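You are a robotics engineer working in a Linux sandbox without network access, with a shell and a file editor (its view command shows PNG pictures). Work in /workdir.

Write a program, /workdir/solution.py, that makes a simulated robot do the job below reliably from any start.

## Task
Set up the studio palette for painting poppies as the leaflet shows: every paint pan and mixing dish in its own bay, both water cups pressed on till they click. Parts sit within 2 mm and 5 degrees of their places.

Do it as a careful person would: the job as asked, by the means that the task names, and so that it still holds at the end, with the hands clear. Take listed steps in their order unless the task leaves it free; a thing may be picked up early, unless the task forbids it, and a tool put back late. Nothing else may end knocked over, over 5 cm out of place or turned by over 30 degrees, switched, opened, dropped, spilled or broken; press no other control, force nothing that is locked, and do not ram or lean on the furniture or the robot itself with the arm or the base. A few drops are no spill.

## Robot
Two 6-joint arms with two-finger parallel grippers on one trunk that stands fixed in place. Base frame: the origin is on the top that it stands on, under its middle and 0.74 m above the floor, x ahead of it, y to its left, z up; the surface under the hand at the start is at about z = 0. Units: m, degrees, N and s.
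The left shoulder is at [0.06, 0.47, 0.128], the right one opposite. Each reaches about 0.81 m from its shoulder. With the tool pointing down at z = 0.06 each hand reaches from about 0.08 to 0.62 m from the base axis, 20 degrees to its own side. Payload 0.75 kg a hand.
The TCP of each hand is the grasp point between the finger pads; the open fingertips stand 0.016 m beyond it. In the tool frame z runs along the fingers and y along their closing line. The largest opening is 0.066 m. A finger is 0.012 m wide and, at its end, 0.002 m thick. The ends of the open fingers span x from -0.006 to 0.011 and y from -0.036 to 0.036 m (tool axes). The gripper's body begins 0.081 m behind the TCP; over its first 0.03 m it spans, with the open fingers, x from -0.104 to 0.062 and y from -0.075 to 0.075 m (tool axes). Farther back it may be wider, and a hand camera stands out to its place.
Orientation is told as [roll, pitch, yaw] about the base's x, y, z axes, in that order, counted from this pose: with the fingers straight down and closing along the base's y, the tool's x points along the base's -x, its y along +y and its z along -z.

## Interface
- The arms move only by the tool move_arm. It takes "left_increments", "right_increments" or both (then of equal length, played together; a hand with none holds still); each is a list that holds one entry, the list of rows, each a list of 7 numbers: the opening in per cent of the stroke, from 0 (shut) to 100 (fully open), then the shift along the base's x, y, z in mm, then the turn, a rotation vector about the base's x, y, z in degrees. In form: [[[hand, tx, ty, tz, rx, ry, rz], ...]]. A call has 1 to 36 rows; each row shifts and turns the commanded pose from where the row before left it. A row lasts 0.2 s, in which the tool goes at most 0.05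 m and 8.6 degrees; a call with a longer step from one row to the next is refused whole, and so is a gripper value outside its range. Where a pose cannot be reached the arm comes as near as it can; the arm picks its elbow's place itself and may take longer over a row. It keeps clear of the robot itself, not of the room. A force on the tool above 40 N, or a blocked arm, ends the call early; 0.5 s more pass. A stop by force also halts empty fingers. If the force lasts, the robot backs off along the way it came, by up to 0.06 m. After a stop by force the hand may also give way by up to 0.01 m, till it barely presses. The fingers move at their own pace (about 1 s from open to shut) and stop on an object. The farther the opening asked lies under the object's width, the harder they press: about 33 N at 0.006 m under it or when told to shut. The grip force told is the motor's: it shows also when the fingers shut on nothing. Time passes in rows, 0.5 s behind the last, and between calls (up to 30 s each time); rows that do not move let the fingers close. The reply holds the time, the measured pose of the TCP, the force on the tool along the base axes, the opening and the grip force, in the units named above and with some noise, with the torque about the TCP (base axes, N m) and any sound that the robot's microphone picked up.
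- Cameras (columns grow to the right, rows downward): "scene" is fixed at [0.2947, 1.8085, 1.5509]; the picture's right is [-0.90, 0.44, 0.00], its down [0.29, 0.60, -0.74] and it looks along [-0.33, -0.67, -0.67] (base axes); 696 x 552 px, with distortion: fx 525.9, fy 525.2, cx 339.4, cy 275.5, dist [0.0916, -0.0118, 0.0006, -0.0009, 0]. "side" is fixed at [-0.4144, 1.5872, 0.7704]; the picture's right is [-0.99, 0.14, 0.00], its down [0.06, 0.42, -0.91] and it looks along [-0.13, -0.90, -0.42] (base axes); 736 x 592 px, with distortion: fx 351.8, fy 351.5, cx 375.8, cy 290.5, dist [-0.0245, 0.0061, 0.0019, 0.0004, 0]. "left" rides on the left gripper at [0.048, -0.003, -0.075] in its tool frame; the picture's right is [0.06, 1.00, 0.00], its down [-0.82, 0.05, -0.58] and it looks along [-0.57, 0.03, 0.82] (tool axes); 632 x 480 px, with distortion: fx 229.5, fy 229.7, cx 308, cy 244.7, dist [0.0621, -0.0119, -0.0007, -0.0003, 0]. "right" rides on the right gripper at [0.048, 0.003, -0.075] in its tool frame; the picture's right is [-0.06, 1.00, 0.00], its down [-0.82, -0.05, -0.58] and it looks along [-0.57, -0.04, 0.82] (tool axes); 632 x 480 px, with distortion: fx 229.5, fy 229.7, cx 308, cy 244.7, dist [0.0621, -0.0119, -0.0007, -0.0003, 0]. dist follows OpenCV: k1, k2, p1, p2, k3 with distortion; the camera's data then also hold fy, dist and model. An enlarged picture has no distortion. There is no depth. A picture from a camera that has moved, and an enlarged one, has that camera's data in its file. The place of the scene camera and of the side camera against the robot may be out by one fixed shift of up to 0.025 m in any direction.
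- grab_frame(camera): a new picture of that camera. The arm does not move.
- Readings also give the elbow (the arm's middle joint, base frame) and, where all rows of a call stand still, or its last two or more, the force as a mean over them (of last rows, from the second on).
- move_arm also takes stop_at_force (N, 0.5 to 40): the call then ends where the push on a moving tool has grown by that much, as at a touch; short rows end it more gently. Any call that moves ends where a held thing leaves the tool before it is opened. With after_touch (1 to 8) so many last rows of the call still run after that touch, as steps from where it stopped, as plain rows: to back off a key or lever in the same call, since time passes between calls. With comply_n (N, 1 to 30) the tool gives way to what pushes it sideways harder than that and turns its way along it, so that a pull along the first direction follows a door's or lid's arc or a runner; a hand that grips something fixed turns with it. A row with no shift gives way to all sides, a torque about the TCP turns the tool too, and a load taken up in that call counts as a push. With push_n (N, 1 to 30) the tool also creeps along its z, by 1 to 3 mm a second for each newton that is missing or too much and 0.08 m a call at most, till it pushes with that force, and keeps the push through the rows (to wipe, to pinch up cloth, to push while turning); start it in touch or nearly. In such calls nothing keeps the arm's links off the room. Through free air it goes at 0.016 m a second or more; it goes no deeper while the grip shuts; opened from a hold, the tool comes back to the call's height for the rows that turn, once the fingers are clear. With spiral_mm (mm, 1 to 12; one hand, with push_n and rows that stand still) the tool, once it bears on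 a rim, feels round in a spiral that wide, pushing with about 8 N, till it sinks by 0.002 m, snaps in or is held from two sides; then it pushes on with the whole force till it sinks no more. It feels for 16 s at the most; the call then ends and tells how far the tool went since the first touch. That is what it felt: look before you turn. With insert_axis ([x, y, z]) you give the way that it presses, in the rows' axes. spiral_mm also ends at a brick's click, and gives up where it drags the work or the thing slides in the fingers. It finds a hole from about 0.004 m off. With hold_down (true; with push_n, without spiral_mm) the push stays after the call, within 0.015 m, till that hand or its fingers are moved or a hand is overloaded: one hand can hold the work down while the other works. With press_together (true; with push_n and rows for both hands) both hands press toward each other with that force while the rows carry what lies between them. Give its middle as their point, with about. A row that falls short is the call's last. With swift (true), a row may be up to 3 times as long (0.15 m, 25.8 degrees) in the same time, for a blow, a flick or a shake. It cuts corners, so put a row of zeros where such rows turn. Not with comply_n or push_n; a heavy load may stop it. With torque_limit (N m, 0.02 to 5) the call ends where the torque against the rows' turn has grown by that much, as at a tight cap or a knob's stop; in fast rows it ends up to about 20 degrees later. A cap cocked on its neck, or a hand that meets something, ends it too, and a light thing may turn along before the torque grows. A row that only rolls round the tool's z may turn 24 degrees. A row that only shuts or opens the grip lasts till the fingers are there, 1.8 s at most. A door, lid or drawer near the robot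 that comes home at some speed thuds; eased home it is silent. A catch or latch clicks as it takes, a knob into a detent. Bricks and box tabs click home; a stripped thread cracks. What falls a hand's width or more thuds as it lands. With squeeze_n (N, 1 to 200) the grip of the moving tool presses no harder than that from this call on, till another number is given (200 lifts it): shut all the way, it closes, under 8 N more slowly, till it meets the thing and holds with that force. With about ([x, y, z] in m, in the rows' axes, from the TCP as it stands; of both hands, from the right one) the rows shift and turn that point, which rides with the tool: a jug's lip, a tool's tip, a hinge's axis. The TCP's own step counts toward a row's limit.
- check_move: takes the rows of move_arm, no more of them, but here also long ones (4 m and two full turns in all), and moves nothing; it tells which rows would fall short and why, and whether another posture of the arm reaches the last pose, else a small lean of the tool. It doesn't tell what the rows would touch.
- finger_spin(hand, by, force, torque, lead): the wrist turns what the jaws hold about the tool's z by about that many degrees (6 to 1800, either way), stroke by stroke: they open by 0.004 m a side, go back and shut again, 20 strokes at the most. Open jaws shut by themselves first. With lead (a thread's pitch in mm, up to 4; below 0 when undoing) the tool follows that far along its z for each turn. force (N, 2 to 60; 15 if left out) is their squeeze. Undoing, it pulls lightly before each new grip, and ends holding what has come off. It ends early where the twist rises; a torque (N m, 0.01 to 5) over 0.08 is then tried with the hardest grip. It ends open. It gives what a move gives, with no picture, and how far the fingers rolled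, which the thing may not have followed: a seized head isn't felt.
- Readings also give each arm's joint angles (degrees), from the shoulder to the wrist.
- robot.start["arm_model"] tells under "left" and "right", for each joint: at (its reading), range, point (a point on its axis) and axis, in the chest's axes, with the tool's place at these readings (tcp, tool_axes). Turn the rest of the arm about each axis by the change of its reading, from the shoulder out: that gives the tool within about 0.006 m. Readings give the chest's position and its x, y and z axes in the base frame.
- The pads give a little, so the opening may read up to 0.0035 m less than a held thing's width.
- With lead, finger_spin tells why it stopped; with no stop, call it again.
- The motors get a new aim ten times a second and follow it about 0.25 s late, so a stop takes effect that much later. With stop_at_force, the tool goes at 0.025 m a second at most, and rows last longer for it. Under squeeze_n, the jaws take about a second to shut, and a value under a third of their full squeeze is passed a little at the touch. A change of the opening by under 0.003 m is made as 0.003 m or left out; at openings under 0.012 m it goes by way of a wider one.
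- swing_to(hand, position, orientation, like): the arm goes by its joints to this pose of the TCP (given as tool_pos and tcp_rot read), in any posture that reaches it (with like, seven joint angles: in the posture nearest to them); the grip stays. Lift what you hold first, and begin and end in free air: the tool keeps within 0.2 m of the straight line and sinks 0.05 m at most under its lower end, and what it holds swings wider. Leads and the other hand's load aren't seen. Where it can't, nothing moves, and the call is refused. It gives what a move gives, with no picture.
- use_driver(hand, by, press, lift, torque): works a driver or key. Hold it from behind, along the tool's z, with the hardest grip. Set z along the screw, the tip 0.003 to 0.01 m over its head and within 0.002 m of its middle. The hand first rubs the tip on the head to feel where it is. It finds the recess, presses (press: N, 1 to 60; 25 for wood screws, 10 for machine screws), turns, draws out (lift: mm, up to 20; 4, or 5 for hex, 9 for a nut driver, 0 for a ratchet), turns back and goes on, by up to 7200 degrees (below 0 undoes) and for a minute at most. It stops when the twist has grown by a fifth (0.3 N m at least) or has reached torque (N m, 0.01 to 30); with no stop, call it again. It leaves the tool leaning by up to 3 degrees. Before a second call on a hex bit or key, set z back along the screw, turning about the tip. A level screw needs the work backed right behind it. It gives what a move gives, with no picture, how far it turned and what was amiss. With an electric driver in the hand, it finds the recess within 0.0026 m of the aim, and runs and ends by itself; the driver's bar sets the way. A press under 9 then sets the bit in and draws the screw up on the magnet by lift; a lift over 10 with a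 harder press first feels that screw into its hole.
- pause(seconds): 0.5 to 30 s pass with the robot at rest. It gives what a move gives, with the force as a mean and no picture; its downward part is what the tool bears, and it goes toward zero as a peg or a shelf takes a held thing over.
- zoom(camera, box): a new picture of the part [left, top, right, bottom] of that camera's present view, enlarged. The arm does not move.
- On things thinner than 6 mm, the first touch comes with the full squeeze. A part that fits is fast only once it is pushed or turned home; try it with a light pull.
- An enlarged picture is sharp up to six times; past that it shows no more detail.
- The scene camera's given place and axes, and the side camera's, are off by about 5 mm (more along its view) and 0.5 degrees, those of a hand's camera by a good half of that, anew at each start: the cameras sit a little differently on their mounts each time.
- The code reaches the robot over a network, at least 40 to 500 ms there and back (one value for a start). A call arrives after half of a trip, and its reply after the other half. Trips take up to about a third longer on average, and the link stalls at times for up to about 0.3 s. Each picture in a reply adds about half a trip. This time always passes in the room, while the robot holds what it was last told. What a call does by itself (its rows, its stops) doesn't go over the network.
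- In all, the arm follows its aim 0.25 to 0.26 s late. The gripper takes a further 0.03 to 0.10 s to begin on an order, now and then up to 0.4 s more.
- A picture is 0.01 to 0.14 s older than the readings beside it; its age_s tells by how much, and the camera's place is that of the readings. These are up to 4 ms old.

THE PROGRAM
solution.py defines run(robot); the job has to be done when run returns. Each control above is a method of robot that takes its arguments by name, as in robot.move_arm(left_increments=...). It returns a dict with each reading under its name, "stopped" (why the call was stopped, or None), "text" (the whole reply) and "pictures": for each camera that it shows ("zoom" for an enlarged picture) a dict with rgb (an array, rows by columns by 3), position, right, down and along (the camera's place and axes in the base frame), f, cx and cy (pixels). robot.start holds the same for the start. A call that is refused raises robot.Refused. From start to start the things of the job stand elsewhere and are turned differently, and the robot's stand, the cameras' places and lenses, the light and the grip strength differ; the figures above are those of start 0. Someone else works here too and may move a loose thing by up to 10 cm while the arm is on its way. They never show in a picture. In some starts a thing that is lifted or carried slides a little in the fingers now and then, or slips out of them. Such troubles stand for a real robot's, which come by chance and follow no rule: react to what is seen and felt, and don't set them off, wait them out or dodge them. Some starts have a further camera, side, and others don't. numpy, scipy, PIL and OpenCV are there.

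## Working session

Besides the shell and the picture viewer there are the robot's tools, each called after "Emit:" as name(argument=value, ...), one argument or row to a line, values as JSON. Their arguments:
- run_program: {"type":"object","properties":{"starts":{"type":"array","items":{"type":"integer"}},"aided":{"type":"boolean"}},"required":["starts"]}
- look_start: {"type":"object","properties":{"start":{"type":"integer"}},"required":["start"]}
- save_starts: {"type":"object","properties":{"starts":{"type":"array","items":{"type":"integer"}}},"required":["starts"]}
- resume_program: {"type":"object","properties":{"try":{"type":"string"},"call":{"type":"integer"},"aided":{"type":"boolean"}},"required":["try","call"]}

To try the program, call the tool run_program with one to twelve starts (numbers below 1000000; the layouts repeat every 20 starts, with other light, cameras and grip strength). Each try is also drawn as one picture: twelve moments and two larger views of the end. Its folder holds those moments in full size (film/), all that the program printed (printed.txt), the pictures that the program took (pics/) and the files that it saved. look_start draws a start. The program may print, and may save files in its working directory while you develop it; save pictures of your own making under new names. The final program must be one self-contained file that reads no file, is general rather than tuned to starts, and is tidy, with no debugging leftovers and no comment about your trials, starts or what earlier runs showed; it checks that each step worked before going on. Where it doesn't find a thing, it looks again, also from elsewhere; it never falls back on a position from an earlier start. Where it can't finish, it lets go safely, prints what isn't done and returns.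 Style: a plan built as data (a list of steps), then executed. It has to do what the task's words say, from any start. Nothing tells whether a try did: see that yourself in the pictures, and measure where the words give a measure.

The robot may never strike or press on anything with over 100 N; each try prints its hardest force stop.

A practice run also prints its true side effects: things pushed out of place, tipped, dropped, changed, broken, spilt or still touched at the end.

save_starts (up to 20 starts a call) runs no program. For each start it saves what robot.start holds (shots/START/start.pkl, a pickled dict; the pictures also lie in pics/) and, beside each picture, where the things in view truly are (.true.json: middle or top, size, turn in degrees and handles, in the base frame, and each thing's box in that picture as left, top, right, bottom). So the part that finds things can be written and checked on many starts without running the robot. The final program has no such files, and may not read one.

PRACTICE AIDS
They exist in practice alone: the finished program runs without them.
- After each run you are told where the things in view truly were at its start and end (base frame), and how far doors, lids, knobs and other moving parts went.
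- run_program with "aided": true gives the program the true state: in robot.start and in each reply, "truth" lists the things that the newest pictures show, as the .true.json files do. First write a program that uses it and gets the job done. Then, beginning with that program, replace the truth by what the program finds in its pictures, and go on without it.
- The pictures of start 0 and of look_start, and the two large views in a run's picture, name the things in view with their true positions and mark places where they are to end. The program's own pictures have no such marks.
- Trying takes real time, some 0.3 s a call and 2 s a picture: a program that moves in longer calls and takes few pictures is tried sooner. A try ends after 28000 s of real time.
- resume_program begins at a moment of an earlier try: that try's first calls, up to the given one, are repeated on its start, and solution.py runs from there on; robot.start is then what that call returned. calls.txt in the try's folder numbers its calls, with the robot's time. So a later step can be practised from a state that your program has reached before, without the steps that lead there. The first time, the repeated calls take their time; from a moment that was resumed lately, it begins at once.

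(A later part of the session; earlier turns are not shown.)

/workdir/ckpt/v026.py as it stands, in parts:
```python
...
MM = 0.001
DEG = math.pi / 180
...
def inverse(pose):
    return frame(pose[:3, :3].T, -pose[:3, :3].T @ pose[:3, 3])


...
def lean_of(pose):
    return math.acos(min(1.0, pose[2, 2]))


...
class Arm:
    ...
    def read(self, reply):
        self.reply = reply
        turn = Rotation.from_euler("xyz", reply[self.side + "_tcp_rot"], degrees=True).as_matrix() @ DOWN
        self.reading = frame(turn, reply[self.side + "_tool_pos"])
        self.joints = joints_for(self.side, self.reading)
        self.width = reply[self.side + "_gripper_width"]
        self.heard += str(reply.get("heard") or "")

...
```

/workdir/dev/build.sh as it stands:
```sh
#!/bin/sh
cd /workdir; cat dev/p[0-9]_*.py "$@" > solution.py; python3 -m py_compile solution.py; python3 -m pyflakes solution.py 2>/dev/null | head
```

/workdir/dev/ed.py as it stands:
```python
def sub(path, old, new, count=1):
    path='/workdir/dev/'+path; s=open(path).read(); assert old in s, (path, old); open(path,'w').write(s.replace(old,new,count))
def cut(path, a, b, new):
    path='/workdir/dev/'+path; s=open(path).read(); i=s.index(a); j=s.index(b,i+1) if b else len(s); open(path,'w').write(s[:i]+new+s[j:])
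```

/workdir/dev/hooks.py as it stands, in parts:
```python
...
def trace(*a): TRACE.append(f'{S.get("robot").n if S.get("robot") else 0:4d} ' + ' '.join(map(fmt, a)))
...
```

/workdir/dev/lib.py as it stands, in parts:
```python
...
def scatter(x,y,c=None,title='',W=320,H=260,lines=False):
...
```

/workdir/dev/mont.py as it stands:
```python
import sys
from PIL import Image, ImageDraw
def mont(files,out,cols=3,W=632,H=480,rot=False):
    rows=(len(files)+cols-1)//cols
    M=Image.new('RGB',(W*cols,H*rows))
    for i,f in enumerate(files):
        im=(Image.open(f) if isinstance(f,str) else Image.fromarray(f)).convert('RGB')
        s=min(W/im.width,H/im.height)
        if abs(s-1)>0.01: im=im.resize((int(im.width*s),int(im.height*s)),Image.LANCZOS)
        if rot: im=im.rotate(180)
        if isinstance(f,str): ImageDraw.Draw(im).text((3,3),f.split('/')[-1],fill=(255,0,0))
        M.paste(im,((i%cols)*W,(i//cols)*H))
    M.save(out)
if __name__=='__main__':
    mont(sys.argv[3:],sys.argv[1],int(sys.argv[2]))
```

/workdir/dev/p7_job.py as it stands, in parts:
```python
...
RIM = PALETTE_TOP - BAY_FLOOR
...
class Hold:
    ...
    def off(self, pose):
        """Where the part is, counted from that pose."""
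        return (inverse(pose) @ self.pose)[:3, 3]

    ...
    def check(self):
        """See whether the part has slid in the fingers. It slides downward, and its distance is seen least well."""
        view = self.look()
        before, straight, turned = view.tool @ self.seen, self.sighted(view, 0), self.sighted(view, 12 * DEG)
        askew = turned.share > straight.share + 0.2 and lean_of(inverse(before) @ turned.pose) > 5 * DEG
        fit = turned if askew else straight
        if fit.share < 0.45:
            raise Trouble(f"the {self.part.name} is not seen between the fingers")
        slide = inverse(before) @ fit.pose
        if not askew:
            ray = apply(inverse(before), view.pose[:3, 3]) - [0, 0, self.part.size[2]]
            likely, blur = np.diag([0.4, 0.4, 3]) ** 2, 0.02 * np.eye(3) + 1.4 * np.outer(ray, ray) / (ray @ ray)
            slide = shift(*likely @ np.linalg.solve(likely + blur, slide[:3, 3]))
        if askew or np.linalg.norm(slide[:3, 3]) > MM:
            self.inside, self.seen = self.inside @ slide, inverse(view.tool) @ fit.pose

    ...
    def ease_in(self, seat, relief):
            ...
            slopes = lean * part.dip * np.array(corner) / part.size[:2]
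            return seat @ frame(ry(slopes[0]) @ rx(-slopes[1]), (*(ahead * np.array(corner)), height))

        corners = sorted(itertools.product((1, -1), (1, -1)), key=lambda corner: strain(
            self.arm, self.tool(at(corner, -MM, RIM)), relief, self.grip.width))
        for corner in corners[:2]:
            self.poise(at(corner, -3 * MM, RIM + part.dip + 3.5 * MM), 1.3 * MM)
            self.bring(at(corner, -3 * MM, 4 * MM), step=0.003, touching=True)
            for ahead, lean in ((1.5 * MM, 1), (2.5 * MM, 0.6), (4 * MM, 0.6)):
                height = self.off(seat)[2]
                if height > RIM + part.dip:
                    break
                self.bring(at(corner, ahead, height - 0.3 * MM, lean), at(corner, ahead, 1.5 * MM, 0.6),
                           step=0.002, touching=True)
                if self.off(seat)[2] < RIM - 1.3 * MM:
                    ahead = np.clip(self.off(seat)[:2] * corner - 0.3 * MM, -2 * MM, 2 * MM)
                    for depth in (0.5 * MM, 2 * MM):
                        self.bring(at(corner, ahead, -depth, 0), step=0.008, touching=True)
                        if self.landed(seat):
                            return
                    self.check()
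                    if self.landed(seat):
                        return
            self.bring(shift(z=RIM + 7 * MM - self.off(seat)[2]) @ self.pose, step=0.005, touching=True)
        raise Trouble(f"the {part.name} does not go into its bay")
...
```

Emit:
run_program(
  starts=[68,69,71,72,73],
  aided=true,
)

```text
start 68: the program ran to its end; ended at 907 s after 385 calls; force stops 0; side effects: none; picture: runs/029_start68/film.png
truly, at the start (base frame, m): studio palette middle [0.376, -0.011, 0.01], turned -90.0 degrees; scarlet paint pan middle [0.187, -0.064, 0.008], turned -152.0 degrees; rose paint pan middle [0.207, 0.007, 0.008], turned -20.0 degrees; sienna paint pan middle [0.496, 0.249, 0.008], turned -100.0 degrees; orange paint pan middle [0.456, -0.399, 0.008], turned 104.0 degrees; lemon paint pan middle [0.099, 0.119, 0.008], turned 73.0 degrees; grey paint pan middle [0.148, -0.312, 0.008], turned -99.0 degrees; ultramarine paint pan middle [0.361, -0.241, 0.008], turned -118.0 degrees; turquoise paint pan middle [0.237, 0.334, 0.008], turned 4.0 degrees; sap green paint pan middle [0.241, 0.199, 0.008], turned 138.0 degrees; violet paint pan middle [0.113, -0.135, 0.008], turned -17.0 degrees; plain mixing dish middle [0.332, 0.271, 0.008], turned 58.0 degrees; divided mixing dish middle [0.433, -0.29, 0.008], turned -96.0 degrees; clip-on water cup middle [0.196, -0.149, 0.019], turned -93.0 degrees; clip-on water cup middle [0.221, 0.073, 0.019], turned 174.0 degrees; palette leaflet middle [0.593, -0.034, 0.133], turned -89.0 degrees
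truly, at the end (base frame, m): studio palette middle [0.376, -0.011, 0.01], turned -90.0 degrees; scarlet paint pan middle [0.437, 0.088, 0.015], turned 90.0 degrees; rose paint pan middle [0.438, 0.052, 0.015], turned 90.0 degrees; sienna paint pan middle [0.438, 0.016, 0.015], turned -89.0 degrees; orange paint pan middle [0.438, -0.02, 0.015], turned -90.0 degrees; lemon paint pan middle [0.438, -0.056, 0.015], turned 90.0 degrees; grey paint pan middle [0.313, 0.087, 0.015], turned 90.0 degrees; ultramarine paint pan middle [0.314, 0.051, 0.015], turned -90.0 degrees; turquoise paint pan middle [0.313, 0.016, 0.015], turned -90.0 degrees; sap green paint pan middle [0.314, -0.021, 0.015], turned -90.0 degrees; violet paint pan middle [0.313, -0.057, 0.015], turned 90.0 degrees; plain mixing dish middle [0.375, 0.061, 0.015], turned -89.0 degrees; divided mixing dish middle [0.375, -0.029, 0.015], turned -90.0 degrees; clip-on water cup middle [0.336, -0.106, 0.032], turned -109.0 degrees; clip-on water cup middle [0.416, -0.106, 0.032], turned -157.0 degrees; medium poppy stem middle [0.396, 0.452, 0.076], turned -90.0 degrees
 385 END seated 14 pics 123 t 906.80 real 707.21 MB 532 cpu 58.22

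start 69: the program ran to its end; ended at 1110 s after 490 calls; force stops 0; side effects: none; picture: runs/029_start69/film.png
truly, at the start (base frame, m): studio palette middle [0.333, -0.008, 0.01], turned -89.0 degrees; scarlet paint pan middle [0.163, -0.186, 0.008], turned -84.0 degrees; rose paint pan middle [0.458, 0.313, 0.008], turned -154.0 degrees; sienna paint pan middle [0.322, 0.273, 0.008], turned 140.0 degrees; orange paint pan middle [0.156, -0.033, 0.008], turned 93.0 degrees; lemon paint pan middle [0.391, 0.334, 0.008], turned -123.0 degrees; grey paint pan middle [0.145, -0.281, 0.008], turned -40.0 degrees; ultramarine paint pan middle [0.093, -0.071, 0.008], turned -88.0 degrees; turquoise paint pan middle [0.136, 0.115, 0.008], turned 132.0 degrees; sap green paint pan middle [0.046, 0.213, 0.008], turned 48.0 degrees; violet paint pan middle [0.179, -0.114, 0.008], turned -64.0 degrees; plain mixing dish middle [0.228, 0.316, 0.008], turned 3.0 degrees; divided mixing dish middle [0.272, -0.392, 0.008], turned 2.0 degrees; clip-on water cup middle [0.24, 0.173, 0.019], turned 25.0 degrees; clip-on water cup middle [0.333, -0.245, 0.019], turned -134.0 degrees; palette leaflet middle [0.545, -0.083, 0.133], turned -90.0 degrees
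truly, at the end (base frame, m): studio palette middle [0.332, -0.008, 0.01], turned -89.0 degrees; scarlet paint pan middle [0.393, 0.091, 0.015], turned -89.0 degrees; rose paint pan middle [0.394, 0.055, 0.015], turned 90.0 degrees; sienna paint pan middle [0.394, 0.019, 0.015], turned -89.0 degrees; orange paint pan middle [0.394, -0.017, 0.015], turned 91.0 degrees; lemon paint pan middle [0.395, -0.052, 0.015], turned 91.0 degrees; grey paint pan middle [0.27, 0.09, 0.015], turned 91.0 degrees; ultramarine paint pan middle [0.27, 0.054, 0.015], turned -89.0 degrees; turquoise paint pan middle [0.27, 0.018, 0.015], turned -89.0 degrees; sap green paint pan middle [0.27, -0.018, 0.015], turned -89.0 degrees; violet paint pan middle [0.271, -0.054, 0.015], turned 91.0 degrees; plain mixing dish middle [0.331, 0.064, 0.015], turned -89.0 degrees; divided mixing dish middle [0.333, -0.026, 0.015], turned -89.0 degrees; clip-on water cup middle [0.294, -0.104, 0.032], turned 72.0 degrees; clip-on water cup middle [0.374, -0.103, 0.032], turned 135.0 degrees; medium poppy stem middle [0.346, 0.452, 0.076], turned -90.0 degrees
 293 STOPPED stopped in row 7 (left hand): the held thing left the tool; the comman [-0.9 0.7 -0.7] [-0.8 0.0 -1.3] None
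Trouble: stopped in row 7 (left hand): the held thing left the tool; the commanded pose is now the measured one
 305   found plain dish 5 [245.0 307.0 8.0] -2.14 0.00  true [0.234, 0.308, 0.008] yaw -2.0 tilt 0
Trouble: the divided dish does not lie in its place
 370   found divided dish 5 [342.5 -20.8 18.8] -89.47 4.20  true [0.333, -0.02, 0.018] yaw -89.0 tilt 5
 490 END seated 14 pics 149 t 1110.40 real 889.55 MB 477 cpu 85.11

start 71: the program ran to its end; ended at 986 s after 400 calls; force stops 0; side effects: none; picture: runs/029_start71/film.png
truly, at the start (base frame, m): studio palette middle [0.365, -0.001, 0.01], turned 173.0 degrees; scarlet paint pan middle [0.372, -0.172, 0.008], turned -80.0 degrees; rose paint pan middle [0.121, 0.074, 0.008], turned -49.0 degrees; sienna paint pan middle [0.303, 0.149, 0.008], turned -112.0 degrees; orange paint pan middle [0.289, -0.183, 0.008], turned 0.0 degrees; lemon paint pan middle [0.282, 0.254, 0.008], turned -74.0 degrees; grey paint pan middle [0.379, -0.293, 0.008], turned 20.0 degrees; ultramarine paint pan middle [0.507, -0.317, 0.008], turned -67.0 degrees; turquoise paint pan middle [0.35, 0.24, 0.008], turned -71.0 degrees; sap green paint pan middle [0.335, 0.332, 0.008], turned 8.0 degrees; violet paint pan middle [0.459, -0.258, 0.008], turned -74.0 degrees; plain mixing dish middle [0.441, 0.258, 0.008], turned 65.0 degrees; divided mixing dish middle [0.599, -0.264, 0.008], turned 118.0 degrees; clip-on water cup middle [0.442, 0.164, 0.019], turned -92.0 degrees; clip-on water cup middle [0.299, -0.256, 0.019], turned -40.0 degrees; palette leaflet middle [0.634, 0.06, 0.133], turned -92.0 degrees
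truly, at the end (base frame, m): studio palette middle [0.363, -0.004, 0.01], turned 173.0 degrees; scarlet paint pan middle [0.453, -0.078, 0.015], turned -7.0 degrees; rose paint pan middle [0.418, -0.074, 0.015], turned 173.0 degrees; sienna paint pan middle [0.382, -0.069, 0.015], turned 173.0 degrees; orange paint pan middle [0.346, -0.064, 0.015], turned -7.0 degrees; lemon paint pan middle [0.311, -0.06, 0.015], turned -7.0 degrees; grey paint pan middle [0.469, 0.045, 0.015], turned -7.0 degrees; ultramarine paint pan middle [0.434, 0.049, 0.015], turned 173.0 degrees; turquoise paint pan middle [0.398, 0.053, 0.015], turned -7.0 degrees; sap green paint pan middle [0.362, 0.058, 0.015], turned 173.0 degrees; violet paint pan middle [0.326, 0.063, 0.015], turned -8.0 degrees; plain mixing dish middle [0.434, -0.014, 0.015], turned 172.0 degrees; divided mixing dish middle [0.345, -0.002, 0.015], turned 172.0 degrees; clip-on water cup middle [0.274, 0.048, 0.032], turned 96.0 degrees; clip-on water cup middle [0.264, -0.032, 0.032], turned 130.0 degrees; medium poppy stem middle [0.446, 0.452, 0.076], turned -90.0 degrees
 400 END seated 14 pics 128 t 986.30 real 781.86 MB 532 cpu 65.55

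start 72: the program ran to its end; ended at 992 s after 425 calls; force stops 0; side effects: none; picture: runs/029_start72/film.png
truly, at the start (base frame, m): studio palette middle [0.392, 0.002, 0.01], turned -178.0 degrees; scarlet paint pan middle [0.242, -0.13, 0.008], turned 87.0 degrees; rose paint pan middle [0.249, 0.306, 0.008], turned -141.0 degrees; sienna paint pan middle [0.412, 0.147, 0.008], turned -64.0 degrees; orange paint pan middle [0.14, -0.227, 0.008], turned 38.0 degrees; lemon paint pan middle [0.171, 0.044, 0.008], turned -64.0 degrees; grey paint pan middle [0.374, -0.343, 0.008], turned 43.0 degrees; ultramarine paint pan middle [0.301, -0.155, 0.008], turned 78.0 degrees; turquoise paint pan middle [0.123, 0.113, 0.008], turned -128.0 degrees; sap green paint pan middle [0.323, 0.384, 0.008], turned 129.0 degrees; violet paint pan middle [0.214, -0.029, 0.008], turned -137.0 degrees; plain mixing dish middle [0.47, 0.282, 0.008], turned -8.0 degrees; divided mixing dish middle [0.453, -0.24, 0.008], turned 74.0 degrees; clip-on water cup middle [0.288, 0.14, 0.019], turned -104.0 degrees; clip-on water cup middle [0.234, -0.371, 0.019], turned -2.0 degrees; palette leaflet middle [0.638, 0.027, 0.133], turned -88.0 degrees
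truly, at the end (base frame, m): studio palette middle [0.391, 0.0, 0.01], turned -179.0 degrees; scarlet paint pan middle [0.491, -0.06, 0.015], turned -179.0 degrees; rose paint pan middle [0.455, -0.061, 0.015], turned -179.0 degrees; sienna paint pan middle [0.419, -0.062, 0.015], turned 1.0 degrees; orange paint pan middle [0.383, -0.062, 0.015], turned -179.0 degrees; lemon paint pan middle [0.347, -0.063, 0.015], turned 1.0 degrees; grey paint pan middle [0.489, 0.064, 0.015], turned -179.0 degrees; ultramarine paint pan middle [0.453, 0.063, 0.015], turned -179.0 degrees; turquoise paint pan middle [0.417, 0.062, 0.015], turned 1.0 degrees; sap green paint pan middle [0.381, 0.062, 0.015], turned -179.0 degrees; violet paint pan middle [0.345, 0.061, 0.015], turned 1.0 degrees; plain mixing dish middle [0.462, 0.001, 0.015], turned -179.0 degrees; divided mixing dish middle [0.373, 0.0, 0.015], turned -179.0 degrees; clip-on water cup middle [0.295, 0.039, 0.032], turned 121.0 degrees; clip-on water cup middle [0.296, -0.041, 0.032], turned 179.0 degrees; medium poppy stem middle [0.446, 0.452, 0.076], turned -90.0 degrees
 425 END seated 14 pics 133 t 992.30 real 758.69 MB 477 cpu 76.53

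start 73: the program ran to its end; ended at 1014 s after 398 calls; force stops 0; side effects: none; picture: runs/029_start73/film.png
truly, at the start (base frame, m): studio palette middle [0.421, -0.021, 0.01], turned -84.0 degrees; scarlet paint pan middle [0.269, -0.124, 0.008], turned -178.0 degrees; rose paint pan middle [0.49, 0.28, 0.008], turned 158.0 degrees; sienna paint pan middle [0.348, 0.233, 0.008], turned 90.0 degrees; orange paint pan middle [0.172, -0.085, 0.008], turned -70.0 degrees; lemon paint pan middle [0.225, 0.162, 0.008], turned 9.0 degrees; grey paint pan middle [0.328, -0.193, 0.008], turned 173.0 degrees; ultramarine paint pan middle [0.195, -0.305, 0.008], turned -147.0 degrees; turquoise paint pan middle [0.395, 0.347, 0.008], turned -114.0 degrees; sap green paint pan middle [0.358, 0.184, 0.008], turned -118.0 degrees; violet paint pan middle [0.236, -0.226, 0.008], turned 165.0 degrees; plain mixing dish middle [0.211, 0.334, 0.008], turned -93.0 degrees; divided mixing dish middle [0.511, -0.375, 0.008], turned 93.0 degrees; clip-on water cup middle [0.263, 0.044, 0.019], turned -16.0 degrees; clip-on water cup middle [0.569, -0.269, 0.019], turned 19.0 degrees; palette leaflet middle [0.645, 0.009, 0.133], turned -88.0 degrees
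truly, at the end (base frame, m): studio palette middle [0.421, -0.021, 0.01], turned -84.0 degrees; scarlet paint pan middle [0.472, 0.084, 0.015], turned -84.0 degrees; rose paint pan middle [0.476, 0.048, 0.015], turned 96.0 degrees; sienna paint pan middle [0.48, 0.012, 0.015], turned 96.0 degrees; orange paint pan middle [0.484, -0.023, 0.015], turned 96.0 degrees; lemon paint pan middle [0.488, -0.059, 0.015], turned -84.0 degrees; grey paint pan middle [0.349, 0.071, 0.015], turned -84.0 degrees; ultramarine paint pan middle [0.353, 0.035, 0.015], turned 96.0 degrees; turquoise paint pan middle [0.357, -0.001, 0.015], turned 96.0 degrees; sap green paint pan middle [0.361, -0.037, 0.015], turned -83.0 degrees; violet paint pan middle [0.364, -0.072, 0.015], turned -84.0 degrees; plain mixing dish middle [0.413, 0.05, 0.015], turned -84.0 degrees; divided mixing dish middle [0.423, -0.038, 0.015], turned -84.0 degrees; clip-on water cup middle [0.392, -0.12, 0.032], turned -29.0 degrees; clip-on water cup middle [0.471, -0.111, 0.032], turned 69.0 degrees; medium poppy stem middle [0.446, 0.452, 0.076], turned -90.0 degrees
Trouble: the second water cup is not where it was
 361   found second water cup 5 [285.3 -19.3 19.0] -15.00 0.00  true [0.275, -0.013, 0.019] yaw -19.0 tilt 0
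 398 END seated 14 pics 131 t 1013.70 real 781.71 MB 460 cpu 76.46
```

```bash
cd /workdir; python3 dev/summ.py 029; n=$(grep -n "grip plain dish" runs/029_start69/trace.txt | head -1 | cut -d: -f1); sed -n "$((n)),$((n+72))p" runs/029_start69/trace.txt | cut -c1-150
```

```text
029_start68 L8 OK 1.4 slid [] F 26 brings 44444444444462 click ['18', '13'] miss 3 rest 2.38 []
029_start69 L9 OK 1.7 slid [-1.6, -3.2, -2.7, -3.2] F 26 brings A44444454446AG6 click ['13', '18'] miss 2 rest 6.87 [' stopped in row 7 (left hand): the held ', ' the divided dish does not lie in its pl']
029_start71 L11 OK 1.4 slid [-2.2, -2.2, -1.9, -2.1, -5.5] F 27 brings 4A4444255444422 click ['18', '13'] miss 2 rest 1.95 []
029_start72 L12 OK 1.0 slid [-1.5] F 29 brings 52544424444425422 click ['13', '8'] miss 2 rest 2.7 []
029_start73 L13 OK 0.9 slid [] F 30 brings 44544744444422 click ['26', '18'] miss 1 rest 1.42 [' the second water cup is not where it wa']
 284 grip plain dish left 0 56.00 True [238.0 314.0 0.0 0.0 0.0 3.0]
 287    fit plain dish 296 0.89 [1.3 1.0 0.9 -0.0 -0.1 -0.4]
 288    settle True [0.8 0.2 -0.3]
 289    settle True [0.3 0.3 -0.1]
 291    fit plain dish 269 0.98 [0.3 0.6 -0.0 -0.0 0.1 0.1]
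 291    fit plain dish 269 0.98 [0.0 -0.0 -0.1 -0.0 0.0 0.0]
 291   held [0.0 0.1 0.4 -0.0 -0.1 0.2] w 55.10
 293 STOPPED stopped in row 7 (left hand): the held thing left the tool; the comman [-0.9 0.7 -0.7] [-0.8 0.0 -1.3] None
 293 TROUBLE stopped in row 7 (left hand): the held thing left the tool; the commanded pose is now the measured one
 305    fit plain dish 1318 0.92 [0.9 1.0 0.4 0.6 -0.5 0.9]
 305    rests plain dish False 263.68 -5.95
 305   found plain dish 5 [245.0 307.0 8.0] -2.14 0.00  true [0.234, 0.308, 0.008] yaw -2.0 tilt 0
 305 grip plain dish left 0 56.00 True [245.0 307.0 0.0 0.0 0.0 -2.1]
 307    fit plain dish 296 0.88 [0.2 0.2 0.2 0.0 0.1 0.0]
 308    settle True [0.4 0.9 -0.3]
 309    settle True [0.7 0.6 0.7]
 311    fit plain dish 269 0.94 [0.1 -0.1 -0.0 -0.1 0.1 0.4]
 311    fit plain dish 269 0.94 [0.0 -0.0 -0.1 -0.1 0.0 -0.0]
 311   held [0.1 0.2 0.1 0.0 -0.2 0.2] w 55.10
 314    fit plain dish 269 0.75 [-0.1 -0.1 -0.1 0.1 -0.0 -0.1]
 314    fit plain dish 269 0.84 [-0.1 -0.1 -0.1 0.1 -0.1 -0.1]
 315    palette 402 0.78 [-0.2 -0.2 -0.2 0.1 -0.0 -0.1]
 316    bring [-0.7 -0.0 -1.0] [0.0 -0.0 -0.1] z 12.65 F [0.7 -0.8 4.6]
 316    settle True [-0.1 0.7 -1.0]
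 317    bring [0.5 1.0 1.9] [0.0 -0.1 0.0] z 5.85 F [0.9 -1.0 7.8]
 318    bring [0.5 -1.4 0.5] [-0.1 -0.1 0.1] z 2.11 F [-3.1 4.0 4.9]
 319    bring [-0.0 0.6 0.4] [0.1 -0.1 -0.0] z -0.13 F [1.8 -4.0 6.9]
 322    palette 487 0.82 [-0.1 -0.2 -0.2 0.1 -0.1 -0.0]
 323    fit plain dish 296 0.99 [-0.1 -0.1 -0.0 0.0 0.1 -0.0]
 323 grip divided dish right 0 56.00 True [280.0 -392.0 0.0 0.0 0.0 3.0]
 327    fit divided dish 286 0.96 [1.6 -1.5 0.8 0.0 -0.1 -0.9]
 328    settle True [0.7 0.6 -1.7]
 329    settle True [1.0 0.2 -0.7]
 331    fit divided dish 280 0.98 [0.4 -0.4 0.5 -0.0 0.1 -0.6]
 331    fit divided dish 282 0.98 [-0.3 0.0 0.5 -0.1 0.0 -0.0]
 331   held [-0.8 -0.1 0.8 0.1 -0.1 -0.1] w 55.10
 335    fit divided dish 282 0.74 [0.0 -0.1 -3.0 0.1 -0.0 -0.1]
 335    fit divided dish 282 0.82 [0.2 -0.2 -3.7 0.2 -1.1 0.1]
 335   SLID divided dish [-0.0 -0.1 -2.7 0.0 0.0 0.0] w 55.10
 336    palette 223 0.70 [0.6 0.7 -0.0 0.1 0.0 0.1]
 337    bring [-0.2 0.4 -0.8] [-0.1 0.2 -0.0] z 12.86 F [-0.2 1.3 4.0]
 337    settle True [0.4 0.2 -0.9]
 338    bring [-0.4 0.8 2.1] [0.1 0.5 0.1] z 6.02 F [1.3 1.0 7.2]
 339    bring [-3.8 -3.0 3.0] [-0.2 0.7 0.4] z 4.77 F [-1.9 -0.5 8.5]
 340    bring [-4.8 -4.0 2.8] [-0.2 0.7 0.4] z 4.67 F [-1.8 2.6 9.3]
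 341    bring [-1.5 0.5 4.3] [-0.1 0.9 -0.1] z 3.80 F [-8.0 -12.1 5.6]
 342    bring [-2.3 0.6 5.4] [0.0 0.7 -0.2] z 3.39 F [-8.2 -14.5 5.7]
 343    fit divided dish 284 0.65 [-0.9 0.3 -2.2 -0.0 0.0 -0.4]
 343    fit divided dish 284 0.89 [-1.1 0.0 -0.5 0.1 4.5 0.2]
 343   SLID divided dish [-0.4 0.3 -3.2 0.0 0.0 0.0] w 55.10
 346    palette 280 0.79 [-0.5 -0.3 -0.2 0.1 0.1 -0.0]
 347    fit divided dish 286 0.65 [-6.2 0.7 1.6 -0.1 -0.0 -0.5]
 347 TROUBLE the divided dish does not lie in its place
 358    MISS left [-0.7 -1.5 4.2] [-0.1 -0.2 -0.5 -0.1 -0.1 -0.3]
 359    fit divided dish 1266 0.90 [0.2 0.6 -1.5 0.3 4.4 0.5]
 359    fit divided dish 1264 0.90 [-1.8 0.7 -13.5 0.4 4.4 -2.5]
 370    fit divided dish 969 0.67 [0.0 -0.1 0.3 -0.3 -0.2 -0.0]
 370    rests divided dish False 6.01 6.87
 370   found divided dish 5 [342.5 -20.8 18.8] -89.47 4.20  true [0.333, -0.02, 0.018] yaw -89.0 tilt 5
 370 grip divided dish left 10 56.00 True [342.5 -20.2 10.9 3.3 3.3 -89.4]
 375    fit divided dish 255 0.84 [-0.8 -0.4 1.0 -0.0 -0.0 0.0]
 376    settle True [-0.5 0.2 -0.4]
 377    settle True [0.3 -0.2 0.0]
 379    fit divided dish 243 0.75 [0.7 -0.4 -0.2 -0.1 0.1 -0.2]
 379    fit divided dish 243 0.74 [0.3 -0.0 -0.3 -0.1 0.0 -0.0]
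 379   held [-1.0 0.0 -0.1 0.1 -0.0 -0.1] w 55.10
 382    fit divided dish 243 0.76 [0.0 0.0 -0.2 0.0 -0.0 0.0]
 382    fit divided dish 243 0.74 [-0.4 -0.2 0.6 -0.0 0.7 0.2]
 383    palette 216 0.85 [-0.2 -0.3 -0.2 -0.0 -0.1 0.1]
 384    bring [-0.6 0.8 -1.0] [0.0 0.1 0.3] z 12.80 F [1.0 -1.7 3.9]
 384    settle True [0.9 0.6 -0.9]
 385    bring [0.6 1.1 2.9] [0.0 -0.2 -0.0] z 6.98 F [-2.2 2.4 5.9]
 386    bring [-2.7 4.2 3.3] [0.4 0.3 -0.2] z 5.10 F [1.6 -0.2 10.4]
```

```bash
cd /workdir; python3 - <<'E'
import glob,re,numpy as np
exec(open('/workdir/dev/lib.py').read())
rows=[];chk=[]
for d in sorted(glob.glob('runs/02[4-9]*')):
    tr=open(d+'/trace.txt').read().split('\n'); name=''; B=[]
    for i,l in enumerate(tr):
        if ' grip ' in l: name=' '.join(l.split()[2:4]); B=[]
        if ' fit ' in l and ' fit ' in tr[i-1] and l.split()[0]==tr[i-1].split()[0] and 'held' not in tr[i+1] and ' fit ' not in tr[i+1] and 'rests' not in tr[i+1] and 'rests' not in tr[i-2]:
            a,b=[(float(x.split('[')[0].split()[-1]),np.array(x.split('[')[1].split(']')[0].split(),float)) for x in (tr[i-1],l)]
            if b[0]-a[0]>0.1 and np.hypot(*b[1][3:5])>2: chk.append((d[5:],l.split()[0],name,a[0],b[0],a[1][:3],b[1]))
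        if ' bring ' in l and 'water' not in name:
            e=np.array(l.split('[')[1].split(']')[0].split(),float); z=float(l.split(' z ')[1].split()[0]); B.append((e,z,z-e[2]))
            if len(B)>=4 and -1<B[-1][2]<0 and abs(B[-2][2]-1.6)<.4 and abs(B[-3][2]-4)<.3:
                rows.append((1.5-np.abs(B[-2][0][:2]).max(),B[-2][1],z,'dish' in name))
R=np.array(rows); print(len(R))
ims=[scatter(R[k,0],R[k,1],np.where(R[k,2]>2.3,1,-1),t,W=560,H=400) for k,t in ((R[:,3]==0,'pans: progress vs z; red = stalled'),(R[:,3]==1,'dishes'))]
mont(ims,'v/a.png',2,W=560,H=400)
for c in chk: print(*c)
E
```

```text
309
024_start42 84 scarlet pan 0.8 1.0 [-0.   0.1 -0.1] [-0.   1.1 -0.2  2.8  0.1 -0. ]
024_start42 178 orange pan 0.85 1.0 [-0.1  0.   0.2] [ 0.7 -0.   0.2 -0.1 -2.4  0.1]
024_start44 217 grey pan 0.8 0.97 [-0.  -0.3 -2.4] [ 0.   1.9 -2.1  6.5  0.  -0. ]
024_start44 567 plain dish 0.72 0.89 [ 0.7  0.4 -0.1] [-0.5  0.3  0.5 -0.   3.5  0.2]
024_start57 150 rose pan 0.7 1.0 [-1.7  0.3  1.4] [ 0.2  0.2  1.1  0.1 -2.9  0.1]
024_start57 281 grey pan 0.83 1.0 [ 0.6 -0.1 -0.9] [ 3.3 -0.1 -0.4  0.  -7.3 -0. ]
026_start54 226 grey pan 0.7 1.0 [-0.2  0.   0.2] [ 1.3  0.   0.2 -0.  -3.5 -0. ]
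026_start64 124 sienna pan 0.7 1.0 [ 0.9 -0.   0. ] [-0.6 -0.   0.1  0.   4.2 -0. ]
027_start10 400 first water 0.8 0.91 [-0.3  0.1 -2.5] [-0.7  0.1 -2.8  0.1  2.1  0. ]
027_start39 289 sap green 0.88 1.0 [ 0.   0.  -0.1] [-0.2  0.  -0.1  0.   2.1  0. ]
027_start44 196 grey pan 0.84 1.0 [-0.1 -0.1  0.7] [-0.   1.9  1.   5.8 -0.   0. ]
027_start47 337 grey pan 0.79 0.95 [-0.   0.   0.1] [ 2.3 -0.   0.2  0.  -7.9 -0.1]
028_start60 160 orange pan 0.71 1.0 [ 0.5 -0.  -3.8] [-0.7 -0.  -3.2  0.   2.7 -0.1]
028_start62 84 scarlet pan 0.82 1.0 [-0.   0.1 -0.1] [-0.   1.1 -0.2  2.8  0.  -0. ]
029_start68 84 scarlet pan 0.83 1.0 [-0.  -0.   0.3] [-0.   0.8  0.3  2.1  0.  -0.1]
029_start69 85 scarlet pan 0.86 1.0 [ 1.   0.  -2.2] [-0.3  0.  -2.1 -0.   2.1  0.1]
029_start69 194 grey pan 0.87 0.99 [ 0.1  0.  -1. ] [ 1.3  0.1 -0.7  0.  -4.3 -0. ]
029_start69 343 divided dish 0.65 0.89 [-0.9  0.3 -2.2] [-1.1  0.  -0.5  0.1  4.5  0.2]
029_start73 184 grey pan 0.7 0.99 [0.  0.  0.1] [ 1.5  0.   0.2  0.  -3.5  0. ]
029_start73 191 grey pan 0.72 0.99 [0.  0.  0.1] [ 1.6  0.   0.1 -0.  -3.6  0. ]
```

View /workdir/v/a.png

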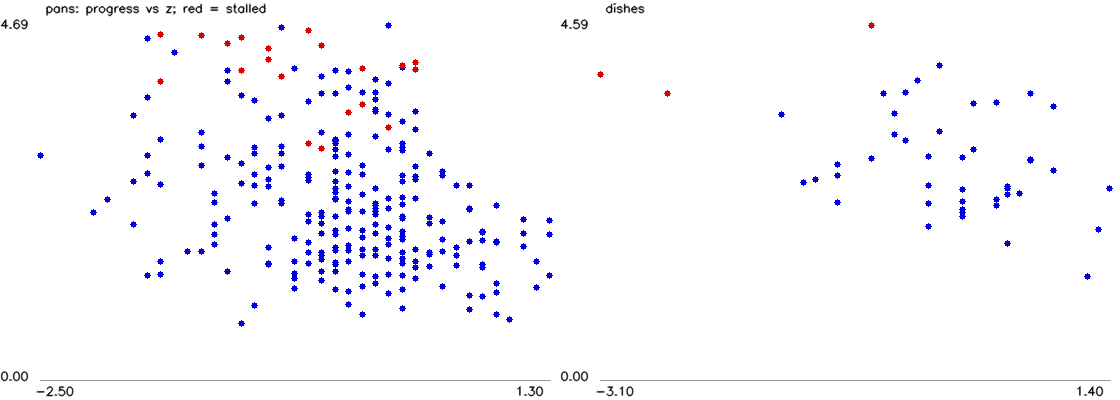

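```bash
cd /workdir; python3 - <<'E'
exec(open('/workdir/dev/ed.py').read())
sub('p7_job.py','lean_of(inverse(before) @ turned.pose) > 5 * DEG','lean_of(inverse(before) @ turned.pose) * self.part.radius > 2 * MM')
sub('p7_job.py','for ahead, lean in ((1.5 * MM, 1), (2.5 * MM, 0.6), (4 * MM, 0.6)):','for ahead, lean, low in ((1.5 * MM, 1, 4 * MM), (2.5 * MM, 0.6, 4.4 * MM), (4 * MM, 0.6, 5 * MM)):')
sub('p7_job.py','''                if self.off(seat)[2] < RIM - 1.3 * MM:
                    ahead = np.clip(self.off(seat)[:2] * corner - 0.3 * MM, -2 * MM, 2 * MM)
''','''                *progress, height = self.off(seat) * [*corner, 1]
                if height + max(0, -min(progress) - MM) < low:
                    ahead = np.clip(np.subtract(progress, 0.3 * MM), -2 * MM, 2 * MM)
''')
E
sh dev/build.sh dev/hooks.py
```

```text
(no output)
```

Emit:
run_program(
  starts=[75,76,77,67,79],
  aided=true,
)

```text
start 75: the program ran to its end; ended at 1146 s after 436 calls; force stops 0; side effects: none; picture: runs/030_start75/film.png
truly, at the start (base frame, m): studio palette middle [0.406, -0.018, 0.01], turned -86.0 degrees; scarlet paint pan middle [0.369, -0.417, 0.008], turned -41.0 degrees; rose paint pan middle [0.352, 0.144, 0.008], turned 97.0 degrees; sienna paint pan middle [0.182, 0.204, 0.008], turned -129.0 degrees; orange paint pan middle [0.141, -0.311, 0.008], turned 141.0 degrees; lemon paint pan middle [0.238, 0.041, 0.008], turned 134.0 degrees; grey paint pan middle [0.311, -0.213, 0.008], turned 47.0 degrees; ultramarine paint pan middle [0.456, -0.266, 0.008], turned 64.0 degrees; turquoise paint pan middle [0.267, -0.128, 0.008], turned -155.0 degrees; sap green paint pan middle [0.269, 0.252, 0.008], turned 153.0 degrees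; violet paint pan middle [0.128, -0.16, 0.008], turned 105.0 degrees; plain mixing dish middle [0.437, 0.367, 0.008], turned -29.0 degrees; divided mixing dish middle [0.307, -0.307, 0.008], turned 86.0 degrees; clip-on water cup middle [0.419, 0.208, 0.019], turned 102.0 degrees; clip-on water cup middle [0.531, -0.235, 0.019], turned 21.0 degrees; palette leaflet middle [0.633, 0.051, 0.133], turned -91.0 degrees
truly, at the end (base frame, m): studio palette middle [0.404, -0.012, 0.01], turned -86.0 degrees; scarlet paint pan middle [0.459, 0.091, 0.015], turned -86.0 degrees; rose paint pan middle [0.461, 0.055, 0.015], turned -86.0 degrees; sienna paint pan middle [0.464, 0.019, 0.015], turned 94.0 degrees; orange paint pan middle [0.467, -0.016, 0.015], turned -86.0 degrees; lemon paint pan middle [0.469, -0.052, 0.015], turned 94.0 degrees; grey paint pan middle [0.335, 0.083, 0.015], turned 94.0 degrees; ultramarine paint pan middle [0.338, 0.047, 0.015], turned 94.0 degrees; turquoise paint pan middle [0.341, 0.011, 0.015], turned 94.0 degrees; sap green paint pan middle [0.343, -0.025, 0.015], turned -86.0 degrees; violet paint pan middle [0.345, -0.061, 0.015], turned -86.0 degrees; plain mixing dish middle [0.399, 0.06, 0.015], turned -86.0 degrees; divided mixing dish middle [0.405, -0.029, 0.015], turned -86.0 degrees; clip-on water cup middle [0.371, -0.109, 0.032], turned 50.0 degrees; clip-on water cup middle [0.451, -0.104, 0.032], turned 70.0 degrees; medium poppy stem middle [0.446, 0.452, 0.076], turned -90.0 degrees
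 436 END seated 14 pics 131 t 1145.90 real 1081.11 MB 473 cpu 73.89

start 76: the program ran to its end; ended at 1378 s after 517 calls; force stops 0; side effects: none; picture: runs/030_start76/film.png
truly, at the start (base frame, m): studio palette middle [0.426, -0.064, 0.01], turned -95.0 degrees; scarlet paint pan middle [0.474, -0.29, 0.008], turned 70.0 degrees; rose paint pan middle [0.472, 0.364, 0.008], turned 144.0 degrees; sienna paint pan middle [0.193, 0.116, 0.008], turned 165.0 degrees; orange paint pan middle [0.232, -0.27, 0.008], turned 115.0 degrees; lemon paint pan middle [0.366, 0.126, 0.008], turned 83.0 degrees; grey paint pan middle [0.393, -0.286, 0.008], turned 140.0 degrees; ultramarine paint pan middle [0.347, -0.361, 0.008], turned 178.0 degrees; turquoise paint pan middle [0.283, 0.261, 0.008], turned -152.0 degrees; sap green paint pan middle [0.411, 0.392, 0.008], turned -171.0 degrees; violet paint pan middle [0.164, -0.351, 0.008], turned 153.0 degrees; plain mixing dish middle [0.205, -0.038, 0.008], turned 50.0 degrees; divided mixing dish middle [0.565, -0.305, 0.008], turned 111.0 degrees; clip-on water cup middle [0.449, 0.127, 0.019], turned 156.0 degrees; clip-on water cup middle [0.233, -0.14, 0.019], turned -113.0 degrees; palette leaflet middle [0.64, -0.014, 0.133], turned -90.0 degrees
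truly, at the end (base frame, m): studio palette middle [0.426, -0.066, 0.01], turned -94.0 degrees; scarlet paint pan middle [0.495, 0.028, 0.015], turned 86.0 degrees; rose paint pan middle [0.493, -0.008, 0.015], turned -94.0 degrees; sienna paint pan middle [0.49, -0.043, 0.015], turned 86.0 degrees; orange paint pan middle [0.487, -0.079, 0.015], turned 86.0 degrees; lemon paint pan middle [0.485, -0.115, 0.015], turned 86.0 degrees; grey paint pan middle [0.372, 0.038, 0.015], turned -94.0 degrees; ultramarine paint pan middle [0.369, 0.002, 0.015], turned -94.0 degrees; turquoise paint pan middle [0.366, -0.034, 0.015], turned -94.0 degrees; sap green paint pan middle [0.363, -0.071, 0.015], turned 85.0 degrees; violet paint pan middle [0.361, -0.106, 0.015], turned 86.0 degrees; plain mixing dish middle [0.431, 0.005, 0.015], turned -94.0 degrees; divided mixing dish middle [0.424, -0.083, 0.015], turned -94.0 degrees; clip-on water cup middle [0.459, -0.164, 0.032], turned 2.0 degrees; clip-on water cup middle [0.379, -0.158, 0.032], turned -132.0 degrees; medium poppy stem middle [0.446, 0.452, 0.076], turned -90.0 degrees
Trouble: the divided dish does not lie in its place
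 421   found divided dish 5 [427.3 -83.1 18.5] -94.84 4.42  true [0.425, -0.08, 0.018] yaw -94.0 tilt 4
 517 END seated 14 pics 149 t 1377.80 real 1286.10 MB 542 cpu 100.10

start 77: the program ran to its end; ended at 1153 s after 438 calls; force stops 0; side effects: none; picture: runs/030_start77/film.png
truly, at the start (base frame, m): studio palette middle [0.444, -0.085, 0.01], turned -90.0 degrees; scarlet paint pan middle [0.2, -0.035, 0.008], turned -130.0 degrees; rose paint pan middle [0.504, 0.186, 0.008], turned 59.0 degrees; sienna paint pan middle [0.481, 0.313, 0.008], turned -166.0 degrees; orange paint pan middle [0.227, -0.22, 0.008], turned -61.0 degrees; lemon paint pan middle [0.185, -0.102, 0.008], turned -65.0 degrees; grey paint pan middle [0.295, -0.297, 0.008], turned 115.0 degrees; ultramarine paint pan middle [0.225, -0.455, 0.008], turned -80.0 degrees; turquoise paint pan middle [0.391, 0.154, 0.008], turned 96.0 degrees; sap green paint pan middle [0.284, -0.003, 0.008], turned -30.0 degrees; violet paint pan middle [0.536, -0.449, 0.008], turned 72.0 degrees; plain mixing dish middle [0.183, 0.146, 0.008], turned -99.0 degrees; divided mixing dish middle [0.401, -0.381, 0.008], turned 148.0 degrees; clip-on water cup middle [0.302, -0.071, 0.019], turned -24.0 degrees; clip-on water cup middle [0.184, -0.289, 0.019], turned -15.0 degrees; palette leaflet middle [0.642, -0.065, 0.133], turned -90.0 degrees
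truly, at the end (base frame, m): studio palette middle [0.444, -0.085, 0.01], turned -90.0 degrees; scarlet paint pan middle [0.506, 0.013, 0.015], turned -90.0 degrees; rose paint pan middle [0.506, -0.022, 0.015], turned 90.0 degrees; sienna paint pan middle [0.506, -0.058, 0.015], turned -90.0 degrees; orange paint pan middle [0.506, -0.094, 0.015], turned 89.0 degrees; lemon paint pan middle [0.505, -0.13, 0.015], turned 90.0 degrees; grey paint pan middle [0.382, 0.014, 0.015], turned 90.0 degrees; ultramarine paint pan middle [0.382, -0.022, 0.015], turned -90.0 degrees; turquoise paint pan middle [0.382, -0.058, 0.015], turned -90.0 degrees; sap green paint pan middle [0.381, -0.094, 0.015], turned 90.0 degrees; violet paint pan middle [0.381, -0.129, 0.015], turned -90.0 degrees; plain mixing dish middle [0.444, -0.013, 0.015], turned -90.0 degrees; divided mixing dish middle [0.444, -0.103, 0.015], turned -91.0 degrees; clip-on water cup middle [0.483, -0.18, 0.032], turned -114.0 degrees; clip-on water cup middle [0.403, -0.18, 0.032], turned -31.0 degrees; long poppy stem middle [0.446, 0.486, 0.093], turned -90.0 degrees
 438 END seated 14 pics 134 t 1152.70 real 1056.69 MB 532 cpu 84.84

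start 67: the program ran to its end; ended at 1042 s after 442 calls; force stops 0; side effects: none; picture: runs/030_start67/film.png
truly, at the start (base frame, m): studio palette middle [0.388, 0.071, 0.01], turned -178.0 degrees; scarlet paint pan middle [0.374, -0.27, 0.008], turned 40.0 degrees; rose paint pan middle [0.169, 0.217, 0.008], turned -69.0 degrees; sienna paint pan middle [0.479, 0.269, 0.008], turned 78.0 degrees; orange paint pan middle [0.296, -0.072, 0.008], turned -67.0 degrees; lemon paint pan middle [0.477, 0.361, 0.008], turned -54.0 degrees; grey paint pan middle [0.574, -0.32, 0.008], turned -52.0 degrees; ultramarine paint pan middle [0.49, -0.386, 0.008], turned -92.0 degrees; turquoise paint pan middle [0.253, 0.279, 0.008], turned -9.0 degrees; sap green paint pan middle [0.226, 0.35, 0.008], turned 169.0 degrees; violet paint pan middle [0.185, 0.046, 0.008], turned 140.0 degrees; plain mixing dish middle [0.383, 0.277, 0.008], turned -71.0 degrees; divided mixing dish middle [0.46, -0.185, 0.008], turned 25.0 degrees; clip-on water cup middle [0.628, 0.247, 0.019], turned 126.0 degrees; clip-on water cup middle [0.166, -0.257, 0.019], turned 137.0 degrees; medium poppy stem middle [0.446, 0.452, 0.076], turned -90.0 degrees
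truly, at the end (base frame, m): studio palette middle [0.387, 0.069, 0.01], turned -179.0 degrees; scarlet paint pan middle [0.487, 0.009, 0.015], turned -179.0 degrees; rose paint pan middle [0.45, 0.008, 0.015], turned -180.0 degrees; sienna paint pan middle [0.415, 0.007, 0.015], turned -179.0 degrees; orange paint pan middle [0.379, 0.008, 0.015], turned -180.0 degrees; lemon paint pan middle [0.343, 0.007, 0.015], turned -180.0 degrees; grey paint pan middle [0.486, 0.132, 0.015], turned 1.0 degrees; ultramarine paint pan middle [0.449, 0.132, 0.015], turned 0.0 degrees; turquoise paint pan middle [0.413, 0.132, 0.015], turned 0.0 degrees; sap green paint pan middle [0.377, 0.132, 0.015], turned 0.0 degrees; violet paint pan middle [0.341, 0.131, 0.015], turned -179.0 degrees; plain mixing dish middle [0.458, 0.07, 0.015], turned -180.0 degrees; divided mixing dish middle [0.369, 0.07, 0.015], turned -179.0 degrees; clip-on water cup middle [0.291, 0.109, 0.032], turned 143.0 degrees; clip-on water cup middle [0.292, 0.029, 0.032], turned -14.0 degrees; medium poppy stem middle [0.446, 0.452, 0.076], turned -90.0 degrees
 442 END seated 14 pics 133 t 1042.30 real 960.35 MB 534 cpu 78.82

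start 79: the program ran to its end; ended at 1050 s after 460 calls; force stops 0; side effects: none; picture: runs/030_start79/film.png
truly, at the start (base frame, m): studio palette middle [0.364, 0.007, 0.01], turned 179.0 degrees; scarlet paint pan middle [0.38, -0.35, 0.008], turned -173.0 degrees; rose paint pan middle [0.106, 0.106, 0.008], turned -109.0 degrees; sienna paint pan middle [0.394, 0.381, 0.008], turned 59.0 degrees; orange paint pan middle [0.421, -0.439, 0.008], turned 123.0 degrees; lemon paint pan middle [0.43, 0.142, 0.008], turned -130.0 degrees; grey paint pan middle [0.542, -0.258, 0.008], turned -114.0 degrees; ultramarine paint pan middle [0.256, -0.295, 0.008], turned -121.0 degrees; turquoise paint pan middle [0.24, 0.277, 0.008], turned 37.0 degrees; sap green paint pan middle [0.366, 0.166, 0.008], turned 12.0 degrees; violet paint pan middle [0.367, -0.122, 0.008], turned 80.0 degrees; plain mixing dish middle [0.502, 0.384, 0.008], turned -3.0 degrees; divided mixing dish middle [0.33, -0.195, 0.008], turned -23.0 degrees; clip-on water cup middle [0.319, 0.273, 0.019], turned -133.0 degrees; clip-on water cup middle [0.425, -0.191, 0.019], turned -124.0 degrees; palette leaflet middle [0.631, 0.041, 0.133], turned -85.0 degrees
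truly, at the end (base frame, m): studio palette middle [0.363, 0.004, 0.01], turned 178.0 degrees; scarlet paint pan middle [0.461, -0.061, 0.015], turned 178.0 degrees; rose paint pan middle [0.425, -0.06, 0.015], turned 178.0 degrees; sienna paint pan middle [0.389, -0.059, 0.015], turned -2.0 degrees; orange paint pan middle [0.353, -0.057, 0.015], turned 178.0 degrees; lemon paint pan middle [0.316, -0.057, 0.015], turned 178.0 degrees; grey paint pan middle [0.465, 0.062, 0.015], turned -2.0 degrees; ultramarine paint pan middle [0.428, 0.064, 0.015], turned -2.0 degrees; turquoise paint pan middle [0.393, 0.065, 0.015], turned -2.0 degrees; sap green paint pan middle [0.357, 0.066, 0.015], turned 178.0 degrees; violet paint pan middle [0.321, 0.067, 0.015], turned 178.0 degrees; plain mixing dish middle [0.435, 0.002, 0.015], turned 178.0 degrees; divided mixing dish middle [0.346, 0.005, 0.015], turned 178.0 degrees; clip-on water cup middle [0.27, 0.047, 0.032], turned 118.0 degrees; clip-on water cup middle [0.267, -0.033, 0.032], turned 52.0 degrees; medium poppy stem middle [0.446, 0.452, 0.076], turned -90.0 degrees
Trouble: the fingers did not close on the ultramarine pan
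 240   found ultramarine pan 5 [182.5 -234.1 8.0] 56.62 0.00  true [0.183, -0.231, 0.008] yaw -123.0 tilt 0
 460 END seated 14 pics 135 t 1049.40 real 990.70 MB 537 cpu 81.60
```

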